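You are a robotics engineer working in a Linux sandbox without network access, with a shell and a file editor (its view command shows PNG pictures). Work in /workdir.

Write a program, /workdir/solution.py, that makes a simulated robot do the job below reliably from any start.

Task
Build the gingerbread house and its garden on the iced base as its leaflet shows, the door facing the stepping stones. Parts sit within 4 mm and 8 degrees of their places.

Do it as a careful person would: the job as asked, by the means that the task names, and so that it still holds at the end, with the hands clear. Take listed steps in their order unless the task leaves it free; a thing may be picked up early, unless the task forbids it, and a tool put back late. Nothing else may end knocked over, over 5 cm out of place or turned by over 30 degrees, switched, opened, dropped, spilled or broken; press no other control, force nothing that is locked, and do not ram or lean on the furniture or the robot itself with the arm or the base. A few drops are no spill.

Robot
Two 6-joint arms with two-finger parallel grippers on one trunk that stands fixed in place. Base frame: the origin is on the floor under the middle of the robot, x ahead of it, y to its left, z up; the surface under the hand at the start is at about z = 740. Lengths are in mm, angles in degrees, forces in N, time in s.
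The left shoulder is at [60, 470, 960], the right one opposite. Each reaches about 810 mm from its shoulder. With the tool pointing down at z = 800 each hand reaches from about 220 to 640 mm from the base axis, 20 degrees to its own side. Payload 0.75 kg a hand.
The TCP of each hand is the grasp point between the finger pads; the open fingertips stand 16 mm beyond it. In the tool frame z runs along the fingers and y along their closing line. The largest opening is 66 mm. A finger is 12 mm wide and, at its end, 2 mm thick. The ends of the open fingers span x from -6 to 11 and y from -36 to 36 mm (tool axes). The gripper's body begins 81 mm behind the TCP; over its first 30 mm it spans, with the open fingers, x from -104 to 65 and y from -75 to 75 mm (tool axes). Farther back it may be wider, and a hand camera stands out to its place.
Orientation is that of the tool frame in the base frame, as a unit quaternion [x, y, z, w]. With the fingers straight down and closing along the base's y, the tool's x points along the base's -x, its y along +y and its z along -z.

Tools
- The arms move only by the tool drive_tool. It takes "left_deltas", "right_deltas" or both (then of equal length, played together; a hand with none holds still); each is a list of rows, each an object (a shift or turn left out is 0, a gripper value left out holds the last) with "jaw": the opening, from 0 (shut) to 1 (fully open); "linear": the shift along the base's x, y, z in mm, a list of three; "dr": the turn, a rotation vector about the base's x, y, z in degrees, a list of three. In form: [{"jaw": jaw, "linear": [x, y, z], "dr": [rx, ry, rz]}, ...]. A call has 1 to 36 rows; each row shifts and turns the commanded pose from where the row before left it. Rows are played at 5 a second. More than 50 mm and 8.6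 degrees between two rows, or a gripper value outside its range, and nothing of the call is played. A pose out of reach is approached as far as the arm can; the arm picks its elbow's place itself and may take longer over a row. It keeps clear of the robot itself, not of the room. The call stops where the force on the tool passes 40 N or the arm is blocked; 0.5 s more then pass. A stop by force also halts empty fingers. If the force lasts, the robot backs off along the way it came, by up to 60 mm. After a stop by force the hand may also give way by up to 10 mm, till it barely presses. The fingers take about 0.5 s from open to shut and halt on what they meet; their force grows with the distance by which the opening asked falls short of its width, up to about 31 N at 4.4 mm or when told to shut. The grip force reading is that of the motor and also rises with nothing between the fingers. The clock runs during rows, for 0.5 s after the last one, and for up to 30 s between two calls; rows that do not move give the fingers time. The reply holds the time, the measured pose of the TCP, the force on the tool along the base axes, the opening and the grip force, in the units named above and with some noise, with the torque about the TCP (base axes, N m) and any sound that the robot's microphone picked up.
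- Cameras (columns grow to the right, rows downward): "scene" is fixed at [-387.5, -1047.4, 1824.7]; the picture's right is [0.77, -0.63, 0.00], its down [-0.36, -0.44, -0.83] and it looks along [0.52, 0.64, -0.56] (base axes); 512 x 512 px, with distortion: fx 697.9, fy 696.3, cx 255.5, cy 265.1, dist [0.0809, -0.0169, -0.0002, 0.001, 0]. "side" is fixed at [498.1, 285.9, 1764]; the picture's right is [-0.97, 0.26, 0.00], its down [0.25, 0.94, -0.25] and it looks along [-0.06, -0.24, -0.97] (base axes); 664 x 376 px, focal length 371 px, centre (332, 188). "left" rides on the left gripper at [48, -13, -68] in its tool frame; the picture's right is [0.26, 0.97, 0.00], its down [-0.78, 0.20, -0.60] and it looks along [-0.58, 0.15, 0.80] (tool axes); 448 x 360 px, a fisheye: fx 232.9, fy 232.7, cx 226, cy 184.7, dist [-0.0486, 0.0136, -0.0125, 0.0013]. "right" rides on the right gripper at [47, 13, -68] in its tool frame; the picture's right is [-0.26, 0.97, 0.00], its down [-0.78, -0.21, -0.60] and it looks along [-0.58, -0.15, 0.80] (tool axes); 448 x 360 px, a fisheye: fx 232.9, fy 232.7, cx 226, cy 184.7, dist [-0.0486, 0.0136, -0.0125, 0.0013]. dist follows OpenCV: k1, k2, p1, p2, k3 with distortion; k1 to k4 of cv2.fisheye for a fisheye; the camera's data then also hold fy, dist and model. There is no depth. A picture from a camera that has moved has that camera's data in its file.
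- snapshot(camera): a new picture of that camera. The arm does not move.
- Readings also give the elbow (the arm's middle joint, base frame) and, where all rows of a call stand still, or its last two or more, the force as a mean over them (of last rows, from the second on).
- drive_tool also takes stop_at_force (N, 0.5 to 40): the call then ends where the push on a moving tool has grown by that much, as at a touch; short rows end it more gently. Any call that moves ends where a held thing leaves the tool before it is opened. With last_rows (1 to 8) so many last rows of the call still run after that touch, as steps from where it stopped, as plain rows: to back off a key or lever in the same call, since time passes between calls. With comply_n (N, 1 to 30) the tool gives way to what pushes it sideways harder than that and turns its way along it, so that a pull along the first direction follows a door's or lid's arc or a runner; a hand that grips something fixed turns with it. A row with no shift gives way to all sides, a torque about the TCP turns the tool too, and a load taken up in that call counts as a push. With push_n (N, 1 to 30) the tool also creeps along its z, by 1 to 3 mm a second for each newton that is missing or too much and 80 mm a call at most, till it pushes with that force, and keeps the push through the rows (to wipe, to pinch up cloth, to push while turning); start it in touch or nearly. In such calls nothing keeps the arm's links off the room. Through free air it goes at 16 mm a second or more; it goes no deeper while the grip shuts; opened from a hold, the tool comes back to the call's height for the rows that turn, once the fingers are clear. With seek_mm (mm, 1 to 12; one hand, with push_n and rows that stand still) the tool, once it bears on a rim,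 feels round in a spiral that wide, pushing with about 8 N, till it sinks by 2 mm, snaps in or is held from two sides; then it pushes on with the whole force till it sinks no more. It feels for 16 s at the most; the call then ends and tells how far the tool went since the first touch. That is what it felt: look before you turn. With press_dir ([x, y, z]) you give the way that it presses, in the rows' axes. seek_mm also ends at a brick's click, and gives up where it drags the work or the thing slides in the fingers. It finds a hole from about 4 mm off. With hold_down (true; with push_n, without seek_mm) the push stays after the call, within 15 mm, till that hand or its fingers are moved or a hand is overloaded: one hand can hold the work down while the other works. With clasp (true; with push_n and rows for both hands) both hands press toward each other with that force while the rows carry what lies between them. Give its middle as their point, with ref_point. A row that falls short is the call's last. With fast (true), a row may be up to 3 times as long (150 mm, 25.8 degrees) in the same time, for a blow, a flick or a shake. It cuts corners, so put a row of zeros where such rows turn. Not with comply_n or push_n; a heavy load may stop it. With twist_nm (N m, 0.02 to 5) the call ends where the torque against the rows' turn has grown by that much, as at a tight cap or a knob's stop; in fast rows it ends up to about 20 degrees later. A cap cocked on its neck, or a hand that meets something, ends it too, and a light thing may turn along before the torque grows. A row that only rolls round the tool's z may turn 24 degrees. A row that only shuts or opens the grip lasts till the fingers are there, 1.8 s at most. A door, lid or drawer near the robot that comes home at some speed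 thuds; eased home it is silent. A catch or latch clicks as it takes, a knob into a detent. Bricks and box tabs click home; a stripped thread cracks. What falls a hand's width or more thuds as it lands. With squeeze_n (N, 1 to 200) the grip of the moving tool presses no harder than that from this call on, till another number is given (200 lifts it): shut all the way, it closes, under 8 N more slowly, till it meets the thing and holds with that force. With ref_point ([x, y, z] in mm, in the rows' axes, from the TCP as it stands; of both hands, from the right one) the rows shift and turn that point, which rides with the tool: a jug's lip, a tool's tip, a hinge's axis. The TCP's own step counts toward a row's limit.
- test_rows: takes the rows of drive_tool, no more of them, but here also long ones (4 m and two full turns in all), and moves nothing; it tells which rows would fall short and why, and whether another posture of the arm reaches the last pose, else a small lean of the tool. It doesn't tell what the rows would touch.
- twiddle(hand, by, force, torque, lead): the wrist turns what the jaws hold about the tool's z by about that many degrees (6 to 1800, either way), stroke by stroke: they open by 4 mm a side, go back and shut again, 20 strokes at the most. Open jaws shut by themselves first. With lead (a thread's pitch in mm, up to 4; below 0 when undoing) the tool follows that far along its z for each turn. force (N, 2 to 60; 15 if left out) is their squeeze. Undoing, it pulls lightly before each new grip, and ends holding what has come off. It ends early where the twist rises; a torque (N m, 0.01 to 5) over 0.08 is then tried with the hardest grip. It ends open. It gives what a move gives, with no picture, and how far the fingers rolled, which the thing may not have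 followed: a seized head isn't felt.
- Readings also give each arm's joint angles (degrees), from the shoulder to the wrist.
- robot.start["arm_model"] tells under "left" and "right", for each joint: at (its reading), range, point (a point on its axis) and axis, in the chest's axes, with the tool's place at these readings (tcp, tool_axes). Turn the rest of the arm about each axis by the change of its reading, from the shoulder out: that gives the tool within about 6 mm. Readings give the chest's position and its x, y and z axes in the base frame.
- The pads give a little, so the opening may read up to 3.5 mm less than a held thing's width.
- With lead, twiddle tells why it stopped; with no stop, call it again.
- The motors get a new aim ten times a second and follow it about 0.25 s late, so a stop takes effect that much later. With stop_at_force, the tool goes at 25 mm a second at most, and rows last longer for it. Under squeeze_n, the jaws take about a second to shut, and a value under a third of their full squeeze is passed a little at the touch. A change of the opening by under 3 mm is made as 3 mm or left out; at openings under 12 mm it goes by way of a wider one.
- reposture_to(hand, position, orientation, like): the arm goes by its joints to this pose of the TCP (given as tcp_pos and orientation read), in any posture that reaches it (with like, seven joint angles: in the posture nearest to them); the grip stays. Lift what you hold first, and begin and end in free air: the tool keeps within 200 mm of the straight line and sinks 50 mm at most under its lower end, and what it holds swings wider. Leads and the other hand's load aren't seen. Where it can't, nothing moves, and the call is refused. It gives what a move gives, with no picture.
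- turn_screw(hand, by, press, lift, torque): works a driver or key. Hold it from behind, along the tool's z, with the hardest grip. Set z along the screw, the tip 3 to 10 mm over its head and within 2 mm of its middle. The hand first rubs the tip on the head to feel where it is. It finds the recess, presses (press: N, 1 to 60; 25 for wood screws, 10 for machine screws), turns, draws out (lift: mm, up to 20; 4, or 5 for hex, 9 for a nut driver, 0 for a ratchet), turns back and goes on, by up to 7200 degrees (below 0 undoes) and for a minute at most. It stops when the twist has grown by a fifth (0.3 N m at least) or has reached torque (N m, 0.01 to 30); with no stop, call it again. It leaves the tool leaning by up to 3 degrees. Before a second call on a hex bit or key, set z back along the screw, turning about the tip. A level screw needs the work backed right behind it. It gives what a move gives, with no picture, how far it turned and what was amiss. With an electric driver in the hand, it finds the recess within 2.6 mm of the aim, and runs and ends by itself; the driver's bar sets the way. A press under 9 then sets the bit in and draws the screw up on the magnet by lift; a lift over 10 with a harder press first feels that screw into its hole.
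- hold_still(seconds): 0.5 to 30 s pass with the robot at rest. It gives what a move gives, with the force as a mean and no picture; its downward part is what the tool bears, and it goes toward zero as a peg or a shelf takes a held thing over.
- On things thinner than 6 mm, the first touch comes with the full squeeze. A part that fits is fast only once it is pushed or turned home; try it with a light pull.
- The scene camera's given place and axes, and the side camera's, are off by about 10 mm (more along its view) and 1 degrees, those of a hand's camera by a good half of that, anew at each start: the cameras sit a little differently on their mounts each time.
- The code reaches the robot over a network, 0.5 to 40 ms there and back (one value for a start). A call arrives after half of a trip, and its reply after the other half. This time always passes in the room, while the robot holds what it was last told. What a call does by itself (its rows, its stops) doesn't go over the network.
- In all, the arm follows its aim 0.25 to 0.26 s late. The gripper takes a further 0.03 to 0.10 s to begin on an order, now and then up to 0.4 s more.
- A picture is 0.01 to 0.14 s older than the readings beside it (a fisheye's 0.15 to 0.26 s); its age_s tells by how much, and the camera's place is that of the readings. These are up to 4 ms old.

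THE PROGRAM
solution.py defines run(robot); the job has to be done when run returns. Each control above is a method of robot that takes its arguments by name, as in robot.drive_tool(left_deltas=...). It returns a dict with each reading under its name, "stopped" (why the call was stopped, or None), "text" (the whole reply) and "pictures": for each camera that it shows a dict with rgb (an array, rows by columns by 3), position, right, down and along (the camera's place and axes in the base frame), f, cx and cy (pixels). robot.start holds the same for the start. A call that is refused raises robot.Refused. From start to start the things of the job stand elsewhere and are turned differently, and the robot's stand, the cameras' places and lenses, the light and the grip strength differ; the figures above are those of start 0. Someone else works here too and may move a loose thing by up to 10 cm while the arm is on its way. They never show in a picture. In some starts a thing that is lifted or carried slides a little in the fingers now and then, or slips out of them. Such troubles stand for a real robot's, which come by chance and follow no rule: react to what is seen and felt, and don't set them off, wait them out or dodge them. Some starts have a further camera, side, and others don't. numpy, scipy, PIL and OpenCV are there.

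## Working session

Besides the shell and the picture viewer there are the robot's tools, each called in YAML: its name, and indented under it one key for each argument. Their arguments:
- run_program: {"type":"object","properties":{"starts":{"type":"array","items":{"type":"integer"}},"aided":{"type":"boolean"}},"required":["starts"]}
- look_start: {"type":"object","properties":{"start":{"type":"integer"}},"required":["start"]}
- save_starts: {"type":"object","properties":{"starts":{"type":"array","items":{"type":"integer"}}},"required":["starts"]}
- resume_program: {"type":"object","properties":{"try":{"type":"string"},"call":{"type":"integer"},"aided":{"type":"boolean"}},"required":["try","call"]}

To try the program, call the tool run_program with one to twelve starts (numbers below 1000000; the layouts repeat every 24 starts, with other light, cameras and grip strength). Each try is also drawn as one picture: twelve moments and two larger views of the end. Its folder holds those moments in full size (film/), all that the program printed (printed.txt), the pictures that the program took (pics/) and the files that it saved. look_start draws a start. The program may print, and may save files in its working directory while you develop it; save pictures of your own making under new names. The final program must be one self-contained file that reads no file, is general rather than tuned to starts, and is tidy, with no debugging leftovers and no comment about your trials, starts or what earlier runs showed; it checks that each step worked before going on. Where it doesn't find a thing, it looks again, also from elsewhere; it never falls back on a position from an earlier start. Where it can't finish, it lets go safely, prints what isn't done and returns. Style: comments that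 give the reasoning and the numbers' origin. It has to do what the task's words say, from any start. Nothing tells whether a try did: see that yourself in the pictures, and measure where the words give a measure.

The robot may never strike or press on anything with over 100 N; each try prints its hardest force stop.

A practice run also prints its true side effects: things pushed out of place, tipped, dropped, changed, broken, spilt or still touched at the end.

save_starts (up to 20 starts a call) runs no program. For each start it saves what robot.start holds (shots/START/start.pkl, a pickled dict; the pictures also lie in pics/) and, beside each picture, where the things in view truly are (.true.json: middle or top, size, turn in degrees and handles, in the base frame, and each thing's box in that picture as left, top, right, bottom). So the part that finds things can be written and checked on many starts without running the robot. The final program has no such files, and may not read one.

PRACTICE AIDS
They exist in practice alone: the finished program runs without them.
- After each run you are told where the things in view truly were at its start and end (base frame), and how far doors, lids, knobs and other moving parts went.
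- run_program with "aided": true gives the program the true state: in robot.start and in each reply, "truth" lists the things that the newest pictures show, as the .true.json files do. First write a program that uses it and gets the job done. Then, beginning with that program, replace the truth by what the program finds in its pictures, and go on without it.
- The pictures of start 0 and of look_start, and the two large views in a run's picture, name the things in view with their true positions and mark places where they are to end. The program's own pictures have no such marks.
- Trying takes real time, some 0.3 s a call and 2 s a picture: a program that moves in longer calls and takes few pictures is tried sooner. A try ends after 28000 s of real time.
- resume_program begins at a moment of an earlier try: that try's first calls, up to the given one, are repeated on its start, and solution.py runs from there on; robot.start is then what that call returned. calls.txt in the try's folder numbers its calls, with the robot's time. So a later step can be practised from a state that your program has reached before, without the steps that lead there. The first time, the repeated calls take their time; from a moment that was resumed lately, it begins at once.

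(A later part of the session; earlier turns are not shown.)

```bash
cd /workdir; awk 'length>100{print FILENAME":"FNR":"$0}' src/*.py | sed 's/^src\///; s/\.py//'
```

```text
d_edges:46:    return samples(np.insert(points, 2, corners[0, 2], axis=1), Z, -np.insert(normals, 2, 0, axis=1),
d_edges:51:    return np.array([(1, -1, 0), (1, 1, 0), (-1, 1, 0), (-1, -1, 0)]) / 2 * [length, width, 0] + [x, y, height]
d_edges:55:    return opening_edges(slot_corners(x, y, length, width, height), 4.0 if max(length, width) < 60 else 7.0)
d_edges:68:    return np.vstack([samples(corners + y * Y, out, np.cross(out, Y), PAINTED) for y in (-1.5, 0, 1.5)])
d_edges:126:    return np.vstack([samples(span(-200, 200, 20)[:, None] * Y - 125 * X + Z, face, -slant, PAINTED),
e_vision:97:        heeded = 1.0 if self.heeded is None else cv2.merge([self.heeded] * (image.size // self.heeded.size))
e_vision:291:    abreast = norm(np.cross(ways, unit(balls - view.eye)))[:, None]   # else it hides behind its ball
e_vision:303:        scores = np.array([stick_scores(view, pose[:3, 3] + shifts, ways, things) for view in views])
f_arm:115:                raise Trouble(f'the {self.name} arm did not get there: {reply["stopped"] or "it lags"}')
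f_arm:150:        """Try again, a few times at most. Each try scatters by 0.7 mm sideways and 1 mm in height."""
g_bench:9:    squares = (a[..., None, :3] ** 2).sum(-1) + (b[:, :3] ** 2).sum(-1) - 2 * a[..., :3] @ b[:, :3].T
g_bench:81:        return np.minimum(gaps, ball_gaps(balls, self.other(arm).reserved()) * self.ROOMY / self.ALOOF)
g_bench:172:    def post(self, spots, arms=None, distances=(170, 220, 280), wish=from_side(Z), but=(), shoo=True):
g_bench:201:                    sight[side, i // 12] = in_sight(cameras[i, :3, 3], spots, blockers, things).mean()
g_bench:202:                if sight[side, i // 12] > 0.15 and self.room_for(arm, q, OPEN, not shoo) > self.ROOMY:
i_survey:132:        """Slanting views: from above, a plate is a mere line, and a bare slot passes for a fence."""
i_survey:183:        """Look for the missing plates in the rack's slots, in the views that face each slot best."""
i_survey:198:                scores = agreements(kind, poses, [view.for_kind(kind, self.things) for view in best], 2)
i_survey:205:                    and fit.match > (0.35 if len(views) > 1 else 0.55) and fit.count > 10 + 12 * len(fit.views)):
i_survey:266:            steps += [*inverse(guess) @ shift(*guess[:3, 3]) @ turn(2, span(0, 340, 20)) @ turn(0, 80)]
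i_survey:315:            red = sample(view.rgb, view.project(fit.thing.centre + 7 * Z + [0 * ring, ring]))[..., 0]
j_grasps:34:        self.kind, self.tools, self.widths, self.costs = kind, tools[free], widths[free], costs[free]
k_plan:63:    costs = 30.0 * unable(RESTS[kind][0]) + unseen(kind, inverse(GRASPS[kind].tools), 0.25).clip(0, 8)
k_plan:117:        """For each part of the leaflet: its grasps, in the base's frame, that the rest leaves free."""
k_plan:204:        """The cost of putting the load down at a pose, and the like pose that suits its hold best."""
k_plan:244:            able[able] = (self.room_to_meet(arm.balls(), taker.balls(taker.solve(tools[:, able]), 22))
k_plan:253:        _, tool, width = best_pass(held, arm.width, grasps, grasps.costs + self.whim(len(costs)), able)
k_plan:259:        """What a taker's balls have to spare from the room, and either forearm from the other arm."""
k_plan:319:            for extra, pose in itertools.islice(self.free_places(arm.load, arm, takers, lane), 1500):
k_plan:337:            able = any(np.isfinite(self.offers(arm, thing.kind, pose, thing)).any() for _, pose in places)
k_plan:344:        poses = self.rack.pose @ flat(*grid(RACK_SLOTS, np.linspace(-room, room, 3)), 90, RACK_FLOOR)
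k_plan:392:        return lambda poses: sum((np.minimum(strain(self.arms[0], poses[:, None] @ tools).min(1), 100)
k_plan:409:                balls = carried(self.base.pose @ inverse(poses) @ thing.pose, PART_BALLS[thing.kind])
k_plan:431:        lever = (tools[:, :3, 3] - holder.centre) @ np.transpose([unit(step), np.cross(Z, unit(step))])
k_plan:437:        costs = np.array([costs + strain(arm, tools) + strain(arm, moved(tools, step + 25 * unit(step)))
l_handle:21:        """Go in along the fingers, in steps too short to harm what they may land on, and shut them."""
l_handle:136:            views.append(self.look(thing.centre, [taker], (170, 220, 280, 350), wish, [thing], False))
l_handle:175:        """A step toward a free hand. A plate held by its faces cannot be laid flat: it is racked."""
l_handle:185:                                                  for place in places], axis=0) for each in self.arms})
l_handle:192:            return np.average([0] + [fit.match for fit in fits], 0, [1] + [fit.count for fit in fits])
l_handle:245:            if np.isinf(crowding(tool(seat)[None], arm.width, self.standing(), self.clearance, -2.5)):
l_handle:257:            heights, aims = (apply(each, feet)[:, 2] for each in (load.pose, self.base.pose @ place))
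l_handle:268:                and misfit(load, self.base.pose @ seat)[1] < (10 if load.kind in ('cap', 'lollipop') else 6))
l_handle:366:            wedged = (arm.pose - tool)[2, 3] < TIP_HALF * abs(tool[2, 0]) - 1   # by the lower corner
m_build:24:    return norm(off) < within and misfit(thing, pose)[1] < (4 if thing.kind in ('wall', 'footed tree') else 8)
m_build:83:        fit, group = self.fit(holder.kind, holder.pose, views, [holder]), [holder, *self.riders(holder)]
m_build:94:                       for guess in guesses for x in ((-41, 0, 41) if holder is self.rack else (0,))]
```

```bash
cd /workdir; cat src/d_edges.py; sed -n '1,205p;296,372p' src/e_vision.py
```

```text
# ---------------------------------------------------------------------------------------------
# The edges by which each kind shows in a picture
# ---------------------------------------------------------------------------------------------
# An edge sample is a row of ten numbers: a point, two unit vectors and a bevel. On a solid the
# vectors are the normals of the faces that meet there, and the sample shows where the camera sees
# just one of them. With PAINTED for its bevel it lies on a face: the vectors are that face's
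# normal and the way out of the coloured patch.
PAINTED = -1.0


def samples(points, first, second, bevel=0.0):
    points, first, second = (a.reshape(-1, 3) for a in np.broadcast_arrays(points, first, second))
    return np.c_[points, first, second, np.full(len(points), bevel)]


def placed(pose, edges):
    first, second = (edges[:, k:k + 3] @ pose[:3, :3].T for k in (3, 6))
    return np.c_[apply(pose, edges[:, :3]), first, second, edges[:, 9]]


def solid_edges(solid, step=3.5, bevel=0.0):
    if solid.thick:
        loop = np.vstack([solid.outline, solid.outline[:1]])
        points, normals = (np.insert(a, 1, 0, axis=1) for a in along(loop, step))
        corners, sides = np.insert(solid.outline, 1, 0, axis=1), along(loop, 1e6)[1]
        sides = np.insert(sides, 1, 0, axis=1)
        return np.vstack([row for side in (Y, -Y) for row in (
            samples(points + side * solid.thick / 2, normals, side, bevel),
            samples(corners + side * solid.thick / 5, sides, np.roll(sides, 1, axis=0)))])

    def spun(flat_points, offset=0.0):
        return apply(turn(2, span(0, 345, 15) + offset), np.insert(flat_points, 1, 0, axis=1))

    points, normals = along(solid.half, step)
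    sides = np.vstack([[0, -1], along(solid.half, 1e6)[1], [0, 1]])
    rims = solid.half[:, 0] > 2
    return np.vstack([samples(spun(points), spun(normals, -7.5), spun(normals, 7.5)),
                      samples(*(spun(a[rims]) for a in (solid.half, sides[:-1], sides[1:])))])


def opening_edges(corners, step):
    """The rim of a slot, hole or stone in a level face whose colour lies outside it."""
    points, normals = along(np.vstack([corners, corners[:1]])[:, :2], step)
    return samples(np.insert(points, 2, corners[0, 2], axis=1), Z, -np.insert(normals, 2, 0, axis=1),
                   PAINTED)


def slot_corners(x, y, length, width, height):
    return np.array([(1, -1, 0), (1, 1, 0), (-1, 1, 0), (-1, -1, 0)]) / 2 * [length, width, 0] + [x, y, height]


def slot_edges(x, y, length, width, height):
    return opening_edges(slot_corners(x, y, length, width, height), 4.0 if max(length, width) < 60 else 7.0)


def hole_edges(x, y, radius, height):
    corners = apply(turn(2, span(0, 324, 36)), X * radius / np.cos(np.radians(18)))
    return opening_edges(corners + [x, y, height], 1e6)


def crease_edges(solid):
    """Where two faces of a plate's rim meet: on glossy chocolate they differ much in shade."""
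    sides = along(np.vstack([solid.outline, solid.outline[:1]]), 1e6)[1]
    corners, out = (np.insert(a, 1, 0, axis=1)
                    for a in (solid.outline, unit(sides + np.roll(sides, 1, axis=0))))
    return np.vstack([samples(corners + y * Y, out, np.cross(out, Y), PAINTED) for y in (-1.5, 0, 1.5)])


def top_edges(solid, step):
    edges = solid_edges(solid, step)
    return edges[edges[:, 2] > solid.half[:, 1].max() - 0.1]


def roof_edges():
    """The plate, the meringue, and four rows of six arcs of icing that bulge toward the eave."""
    plate, _, knob = SOLIDS['roof']
    row, arc, phase = grid(span(-27.8, 20.2, 16), 18.33 * span(-2.5, 2.5, 1),
                           (-0.35, -0.12, 0.12, 0.35))
    points = np.c_[row + 9.6 * np.cos(np.pi * phase), arc + 18.33 * phase, 0 * row + 8.8]
    out = unit(np.c_[0 * row + 18.33, 9.6 * np.pi * np.sin(np.pi * phase), 0 * row])
    icing = np.vstack([samples(points + 1.3 * side * out, Z, side * out, PAINTED)
                       for side in (1, -1)] + [placed(shift(*KNOB), solid_edges(knob, 4.4))])
    return {'ginger': placed(shift(*plate.at), solid_edges(plate, 7, 0.6)),
            'sugar': icing[knob.distance(icing[:, :3] + 0.5 * icing[:, 3:6]) > -0.2]}


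def lollipop_edges():
    edges = solid_edges(SOLIDS['lollipop'][0], 2.0)
    return {'orange': edges[edges[:, 2] > 1 - BALL_RADIUS],
            'paper': edges[edges[:, 2] < -BALL_RADIUS - 1]}


def on_both_faces(points, out, relief):
    points, out = (np.insert(a, 1, 0, axis=1) for a in (points, out))
    return np.vstack([samples(points + relief * side, side, out, PAINTED) for side in (Y, -Y)])


def dot_edges(height=62.0, radius=5.5, relief=3.7):
    """The round sweet on a gable, whose colour tells the two gables apart."""
    out = apply(turn(2, span(0, 345, 15)), X)[:, :2]
    return on_both_faces(radius * out + [0, height], out, relief)


def icing_edges(lines, half=1.0, relief=3.5, step=7.0):
    """Lines of icing, 2 mm wide, on a plate; each stands for its mirror image too."""
    points, out = map(np.vstack, zip(*(along(np.array(line, float), step) for line in lines)))
    points, out = (np.vstack([a, (a * [-1, 1])[points[:, 0] > 0]]) for a in (points, out))
    return np.vstack([on_both_faces(points + half * side * out, side * out, relief)
                      for side in (1, -1)])


def window(x, z, half):
    """The bars of a window, each in two halves; those left of the part's middle are left out."""
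    rows = [[(x + k * half, z + j * half) for k in (-1, 0, 1) if x + k * half >= 0]
            for j in (-1, 0, 1)]
    return rows + list(zip(*rows))


def leaflet_edges():
    """The card's foot and the lower half of its two sides."""
    face, slant = unit(np.array([-270.0, 0, 125])), unit(np.array([125.0, 0, 270]))
    sides = [samples(span(5, 150, 10)[:, None] * slant - 125 * X + 210 * out, face, out, PAINTED)
             for out in (Y, -Y)]
    return np.vstack([samples(span(-200, 200, 20)[:, None] * Y - 125 * X + Z, face, -slant, PAINTED),
                      *sides])


RACK_FLOOR, RACK_TOP, RACK_SLOTS = 5.0, 16.0, span(-123, 123, 41)
EDGES = {kind: {colour: solid_edges(SOLIDS[kind][0], step, 0.6)} for kind, colour, step in (
    ('wall', 'ginger', 5), ('window gable', 'ginger', 5),
    ('footed tree', 'green', 3.5), ('pointed tree', 'green', 3.5), ('fence', 'cocoa', 3.5),
    ('stem', 'cream', 2.5), ('cap', 'red', 2.5))}
EAVES = [(35, 53.9), (0, 82.9)]
EDGES['door gable'] = {
    'ginger': np.array([edge for edge in EDGES['window gable']['ginger'] if norm(edge[:3]) > 14]),
    'red': dot_edges(),
    'sugar': icing_edges([EAVES, [(16, 3), (16, 28), (13.6, 37.4), (7.8, 43.5), (0, 46)]])}
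EDGES['window gable'].update(green=dot_edges(), sugar=icing_edges([EAVES] + window(0, 28, 12)))
EDGES['wall']['sugar'] = icing_edges(window(16, 35, 9))
EDGES['fence']['sugar'] = icing_edges([[(0, 15.8), (22, 15.8)]], 1.1, 3.1, 4.0)
EDGES['fence']['gloss'] = crease_edges(SOLIDS['fence'][0])
EDGES['leaflet'] = {'sugar': leaflet_edges()}
EDGES['lollipop'] = lollipop_edges()
EDGES['roof'] = roof_edges()
EDGES['candy stick'] = {'red': np.vstack([   # bands of 10 mm, red and white by turns
    solid_edges(Solid([(4.5, z - 5), (4.5, z + 5)])) for z in span(-50, 50, 20)])}
EDGES['base'] = {'white': np.vstack([top_edges(SOLIDS['base'][1], 12)]
                                    + [slot_edges(*slot, BASE_TOP) for slot in SLOTS]
                                    + [hole_edges(*hole, BASE_TOP) for hole in HOLES + STONES])}
EDGES['rack'] = {'wood': np.vstack([top_edges(SOLIDS['rack'][0], 14)] + [
    slot_edges(x, 0, 8.2, 186, RACK_TOP) for x in RACK_SLOTS])}
# The block is nearly of the table's colour; its holes and the sweets on it make it stand out.
EDGES['block'] = {
    'wood': np.vstack([solid_edges(SOLIDS['block'][0], 9)] + [
        hole_edges(-18, y, radius, 20) for y, radius in ((69, 2.8), (23, 2.8), (-23, 4.4))]),
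    'red': np.vstack([placed(shift(27.5, 0, 24.5) @ turn(0, 90), EDGES['candy stick']['red']),
                      placed(shift(-18, -68, 20), EDGES['cap']['red'])])}
# Outlines of what looks just like chocolate: the slots with their shadows, and the stones.
DARK = {'base': [slot_edges(x, y, a + 1, b + 1, BASE_TOP)[:, :3] for x, y, a, b in SLOTS]
        + [hole_edges(*stone, BASE_TOP)[:, :3] for stone in STONES],
        'rack': [slot_edges(x, 0, 9.2, 187, RACK_TOP)[:, :3] for x in RACK_SLOTS]}


# ---------------------------------------------------------------------------------------------
# Pictures
# ---------------------------------------------------------------------------------------------

# A colour is a list of limits (a, b, l, c): each asks that a ln(R/G) + b ln(G/B) + l ln(G/level)
# + c be positive, and is met in full at 0.5. `level` is the green of the table in that picture.
COLOURS = {
    'white': [(0, -1.3, 1.3, 0.2)],
    'sugar': [(-3, -3, 1, 1.0)],
    'wood': [(-3, -3, 0.6, 1.7), (0, 6, 0, -0.6), (5, 0, 0, 0.3), (0, 0, 1.5, 1.5)],
    'ginger': [(9, -5, 0, -1.1), (7, 0, 0, -1.8), (-2, 2, 0, 1.0)],
    'green': [(-4, 1, 0, -0.7)],
    'cocoa': [(10, -7, -0.5, -0.9), (0, -4, -1.5, 1.8), (6, 0, 0, -0.5)],
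    'orange': [(4, 2.5, 1.2, -2.9), (-2, 3, 0, 0.3)],
    'red': [(3, -3, 0, -0.75)],
    'cream': [(-5, -2, 0.3, 1.25), (0, 10, 0, -0.35), (8, 0, 0, 0.8), (0, 0, 2, 1.6)],
}
COLOURS.update(paper=COLOURS['sugar'], glaze=COLOURS['orange'], gloss=COLOURS['cocoa'])
# Small pale or glossy things take on the tint of what is near: grey by the fingers, tan by the
# table. Any change of colour counts as their edge.
FICKLE = ('cream', 'paper', 'glaze', 'gloss')


class View:
    """One picture of a hand camera, with the camera's pose (x right, y down, z along)."""
    FIELD = 57.0   # degrees off the axis at which the fisheye's round picture ends

    def __init__(self, picture, pose, hands):
        self.rgb, self.pose, self.hands = np.float32(picture['rgb']), pose, hands
        self.focal = np.array([picture['f'], picture['fy']])
        self.middle = np.array([picture['cx'], picture['cy']])
        self.lens = [*picture['dist'][3::-1], 1.0]
        self.balance = np.ones(3, np.float32)
        self.maps = {}
        self.heeded = None   # else 0 for the pixels that are to be left out, 1 for the others

    @property
    def eye(self):
        return self.pose[:3, 3]

    def project(self, points):
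        local = (points - self.eye) @ self.pose[:3, :3]
        sideways = norm(local[..., :2]) + 1e-9
        angle = np.minimum(np.arctan2(sideways, local[..., 2]), 1.3)
        scale = angle * np.polyval(self.lens, angle ** 2) / sideways
        return local[..., :2] * scale[..., None] * self.focal + self.middle

    def frames(self, points):
        """Which points fall within the picture, a few pixels from its border."""
        pixels = self.project(points)
        return ((angle_between(points - self.eye, self.pose[:3, 2]) < self.FIELD)
                & (pixels > 4).all(-1) & (pixels < np.array(self.rgb.shape[1::-1]) - 5).all(-1))

    def shows(self, points, things=()):
        return self.frames(points) & in_sight(self.eye, points, self.hands, things)

    def for_kind(self, kind, things):
        """This view as it serves to find a kind among things: for a fence, without their slots."""
        if kind != 'fence':
            return self
        view, heeded = copy.copy(self), np.ones(self.rgb.shape[:2], np.float32)
        for thing in things:
            for rim in DARK.get(thing.kind, ()):
                cv2.fillPoly(heeded, [np.int32(np.round(self.project(apply(thing.pose, rim))))], 0)
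        view.heeded = cv2.erode(heeded, np.ones((3, 3)))
        return view

    def heeds(self, pixels):
        return 1.0 if self.heeded is None or not len(pixels) else sample(self.heeded, pixels)

    def tints(self):
        """ln(R/G), ln(G/B) and ln(G/level) for each pixel; the 6 keeps dark grain quiet."""
        logs = np.log(cv2.GaussianBlur(self.rgb, (0, 0), 0.6) * self.balance + 6)
        red, green, blue = np.moveaxis(logs, -1, 0)
        wooden = (green - blue > 0.25) & (red - green > 0.15) & (red - green < 0.5)
        level = np.percentile(green[wooden], 60) if wooden.mean() > 0.01 else np.log(110)
        return np.dstack([red - green, green - blue, green - level])

    def likeness(self, colour):
        """How much each pixel looks like that colour, from 0 to 1."""
        if 'tints' not in self.maps:
            self.maps['tints'] = self.tints()
        if colour not in self.maps:
            limits = np.float32(COLOURS[colour])
            worst = (self.maps['tints'] @ limits[:, :3].T + limits[:, 3]).min(-1)
            self.maps[colour] = np.clip(worst + 0.5, 0, 1)
        return self.maps[colour]

    def slope(self, colour, blur):
        """The gradient of the blurred likeness, scaled to 1 across a clean edge.

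        For a FICKLE colour any change counts: this gives its gradient's xx, 2 xy and yy.
        """
        image = np.log(self.rgb + 20) if colour in FICKLE else self.likeness(colour)
        heeded = 1.0 if self.heeded is None else cv2.merge([self.heeded] * (image.size // self.heeded.size))
        smooth = cv2.GaussianBlur(image * heeded, (0, 0), blur)
        if self.heeded is not None:
            smooth /= cv2.GaussianBlur(heeded, (0, 0), blur) + 1e-3
        x, y = (heeded * cv2.Sobel(smooth, -1, k, 1 - k, ksize=1, scale=1.25 * np.hypot(blur, 1))
                for k in (1, 0))
        if colour not in FICKLE:
            return cv2.merge([x, y])
        products = cv2.merge([(x * x).sum(-1), 2 * (x * y).sum(-1), (y * y).sum(-1)])
        size = np.sqrt(products[..., :1] + products[..., 2:]) + 1e-6
        return products / size / (size + 0.4)


def in_sight(eye, points, balls, things):
    """Which points the eye sees past the balls (the arms) and the things."""
    reach = norm(eye - points)
    way = (eye - points) / reach[:, None]
    centres = balls[:, :3] - eye
    depth = np.clip(-way @ centres.T, 0, reach[:, None])
    miss = (centres ** 2).sum(1) + depth * (depth + 2 * way @ centres.T)
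    free = (miss > (balls[:, 3] + 1) ** 2).all(1)
    steps = np.r_[span(1.5, 30, 1.5), span(34, 150, 4)]   # finer than the thinnest plate
    for thing in things:
        nearest, size = np.clip(((thing.centre - points) * way).sum(1), 0, reach), norm(thing.size)
        rays = np.flatnonzero(free & (norm(points + nearest[:, None] * way - thing.centre) < size))
        if len(rays):
            gone = np.minimum(np.maximum(nearest[rays, None] - size, 0) + steps, reach[rays, None])
            marched = points[rays, None] + way[rays, None] * gone[..., None]
            free[rays] = (thing.distance(marched, 0.5) > -0.3).all(1)
    return free


def sample(image, pixels):
    pixels = np.float32(pixels)
    return cv2.remap(image, pixels[..., 0], pixels[..., 1], cv2.INTER_LINEAR,
                     borderMode=cv2.BORDER_REPLICATE)


def showing(edges, eye):
    """The edge samples that face an eye: their points, the ways out across them, their courses."""
    points, first, second, bevel = np.split(edges, (3, 6, 9), axis=1)
    sight = unit(eye - points)
    a, b = (first * sight).sum(1, keepdims=True), (second * sight).sum(1, keepdims=True)
    out = unit(np.sign(a) * (a * second - b * first))
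    keep = np.where(bevel == PAINTED, a > 0.3, a * b < 0)[:, 0]
    cut = np.minimum(*((normal * out).sum(1, keepdims=True) for normal in (first, second)))
    points = points - np.maximum(bevel, 0) * cut * out
    return points[keep], out[keep], unit(np.cross(out, sight))[keep]


class Trace:
    """Where one colour's edges of a thing should lie in one view, and how they move with it."""

    def __init__(self, view, colour, edges, thing, pivot, others):
        self.view, self.colour = view, colour
        points, out, course = showing(edges, apply(inverse(thing.pose), view.eye))
        points = apply(thing.pose, points)
        out, course = out @ thing.pose[:3, :3].T, course @ thing.pose[:3, :3].T
        seen = view.shows(points + 0.8 * out, [thing, *others])
        if len(points):
            seen &= np.ravel(view.heeds(view.project(points)[None])) > 0.5
        points, out, course = points[seen], out[seen], course[seen]
        self.points, self.pixels = points, view.project(points)
        self.course = unit(view.project(points + 0.1 * course) - self.pixels)
        self.out = self.course[:, ::-1] * [1, -1]
        self.out *= np.sign(((view.project(points + 0.1 * out) - self.pixels) * self.out).sum(1)
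                            )[:, None]
        axes = pivot[:3, :3].T[:, None]
        levers = np.radians(np.cross(axes, points - pivot[:3, 3]))
        moves = np.concatenate([axes + 0 * points, levers])
        self.motion = (view.project(points + 0.1 * moves) - self.pixels) / 0.1   # (6, n, 2)

    def agreement(self, steps, slope):
        """For each small step of the thing, the colour's summed fall across the edges."""
        pixels = self.pixels + np.tensordot(steps, self.motion, 1)
        x, y = np.float32(self.out.T)
        weights = np.c_[x * x, x * y, y * y] if self.colour in FICKLE else -np.c_[x, y]
        return (sample(slope, pixels) * weights).sum((1, 2))

    def offsets(self, reach):
        """Pixels outward to the likeliest edge on each sample's normal, and how sure each is."""
        ticks = span(-reach - 2, reach + 2, 0.5)
        line = self.pixels[:, None] + ticks[:, None] * self.out[:, None]
        rgb = sum(sample(self.view.rgb, line + k * self.course[:, None]) for k in (-1, 0, 1)) / 3
        like = sample(self.view.likeness(self.colour), line)
        contrast = norm(rgb[:, 3:] - rgb[:, :-3])   # over 1.5 px, about the lens's blur
        contrast = (contrast[:, 1:] + contrast[:, :-1])[:, 2:-2] / 2
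        inner, outer = like[:, :-8] / 2 + like[:, 1:-7] / 2, like[:, 8:] / 2 + like[:, 7:-1] / 2
        # The colour should end here; a mere change of shade within it counts for less.
        fitting = np.clip(0.25 * inner + 1.5 * (inner - outer), 0.6 * (self.colour in FICKLE), 1)
        fitting *= self.view.heeds(line[:, 4:-4])
        best = np.clip((np.sqrt(contrast) * fitting).argmax(1), 1, contrast.shape[1] - 2)
        rows = np.arange(len(best))
        for _ in range(2):   # the colours choose the edge, the contrast's peak places it
            best = np.clip(best - 1 + np.argmax([contrast[rows, best + k] for k in (-1, 0, 1)], 0),
                           1, contrast.shape[1] - 2)
        before, peak, after = (contrast[rows, best + k] for k in (-1, 0, 1))
        fraction = 0.5 * (before - after) / np.minimum(before - 2 * peak + after, -1e-6)
        sure = fitting[rows, best] * np.clip(peak / 20 - 0.25, 0, 1) * (np.abs(fraction) <= 0.5)
        return ticks[4:-4][best] + 0.5 * np.clip(fraction, -0.5, 0.5), sure


class Fit:
    """A thing's pose, fitted to pictures from a guess.

    `spread` tells how far off the guess may be, as six deviations along and about the axes of
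    `pivot`. The result has `pose`, `count` (edge samples in sight), `share` (of them that lie
    on a fitting edge), `match` (how well that bears the pose out) and `information` (what the
    pictures tell of the six values).

def find_stick(views, pose, things):
    """A lollipop's pose from a guess that is good for its ball, and how well each view shows it."""
    random, first = np.random.default_rng(0), -pose[:3, 2]
    ways = unit(first + random.normal(size=(6000, 3)) * np.geomspace(0.05, 2, 6000)[:, None])
    shifts = np.zeros_like(ways)
    for spread in (0.05, 0.025, 0.012, 0.006, 0):
        scores = np.array([stick_scores(view, pose[:3, 3] + shifts, ways, things) for view in views])
        doubt = 0.006 / len(views) * np.minimum(angle_between(ways, first), 40)
        best = np.argsort(doubt + 0.01 * norm(shifts) ** 2 - scores.sum(0))[:16]
        # The best stay, and others are drawn near them: turned about the ball or about the end.
        picks, changes = np.r_[best, random.choice(best, 500)], random.normal(size=(2, 516, 3))
        about_ball, about_end = changes * spread * (np.arange(516) >= 16)[:, None]
        shifts = shifts[picks] + 15 * about_end
        ways = unit(ways[picks] + about_ball - 0.37 * about_end)
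    swing = unit(np.cross(first, ways[0])) * angle_between(first, ways[0])
    return moved(pose, np.r_[shifts[0], swing]), scores[:, best[0]]


def mosaic(views, colours, ground, others=()):
    """The likeness to each colour at a level grid of points, from the views that show it best."""
    coarse = ground[::4, ::4]
    total, maps = 1e-12, np.zeros((len(colours), *ground.shape[:2]), np.float32)
    for view in views:
        # Near and steep views show the most, and smear upright things the least.
        weight = ((view.eye[2] - coarse[..., 2]) * 250 / norm(coarse - view.eye) ** 2) ** 8
        weight *= view.shows(coarse.reshape(-1, 3), others).reshape(weight.shape)
        weight, pixels = (cv2.warpAffine(np.float32(a), np.eye(2, 3) * 4, ground.shape[1::-1],
                                         borderMode=cv2.BORDER_REPLICATE)
                          for a in (weight, view.project(coarse)))
        total = total + weight
        maps += weight * [sample(view.likeness(colour), pixels) for colour in colours]
    return maps / total


def sweep(kind, rest, views, others=(), count=3, allowed=None):
    """Likely poses, best first, for a thing that lies as in pose `rest`, anywhere on the table.

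    The views are laid onto the level of its edges and matched with those edges at every yaw.
    `allowed` tells for a grid of points where the thing's middle may be.
    """
    thing = Thing(kind, rest)
    size, rest = norm(thing.size), moved(rest, thing.centre * [-1, -1, 0])
    cell = 3.0 if size > 90 else 2.0 if size > 60 else 1.6
    marks, is_round = {}, SOLIDS[kind][0].thick is None and abs(rest[2, 2]) > 0.99
    for colour, edges in EDGES[kind].items():
        if is_round:   # of its rims only the widest stands out from above
            edges = edges[norm(edges[:, :2]) > 0.8 * thing.size[0]]
        points, out, _ = showing(edges, apply(inverse(rest), rest[:3, 3] + [30, 20, 3000]))
        if len(points):
            marks[colour] = apply(rest, points), out @ rest[:3, :3].T
    level = np.median(np.vstack([points for points, _ in marks.values()])[:, 2])
    ground = np.stack(np.broadcast_arrays(span(150, 850, cell), span(-560, 540, cell)[:, None],
                                          level), -1)
    maps = [cv2.GaussianBlur(image, (0, 0), 0.8) for image in mosaic(views, marks, ground, others)]
    half = int(size / cell) + 6
    best, best_yaw = np.zeros(ground.shape[:2], np.float32), np.zeros(ground.shape[:2])
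    for yaw in [0] if is_round else np.linspace(0, 360, int(2.6 * size / cell), endpoint=False):
        score = 0.0
        for image, (points, out) in zip(maps, marks.values()):
            stencil = np.zeros((2 * half + 1,) * 2, np.float32)
            for cells, weight in ((-1, 1.0), (1, -0.5), (3, -0.5)):
                spots = np.int32(np.round(apply(turn(2, yaw), points / cell + cells * out))) + half
                np.add.at(stencil, (spots[:, 1], spots[:, 0]), weight / len(spots) / len(marks))
            score = score + cv2.filter2D(image, -1, stencil)
        best_yaw[score > best], best = yaw, np.maximum(best, score)
    if allowed:
        best *= allowed(ground)
    poses = []
    while len(poses) < count and best.max() > 0.04:
        row, column = np.unravel_index(best.argmax(), best.shape)
        poses.append(flat(*ground[row, column, :2], best_yaw[row, column], 0) @ rest)
        cv2.circle(best, (int(column), int(row)), int(min(size / 2, 30) / cell) + 2, 0, -1)
    return poses


def agreements(kind, poses, views, blur):
```

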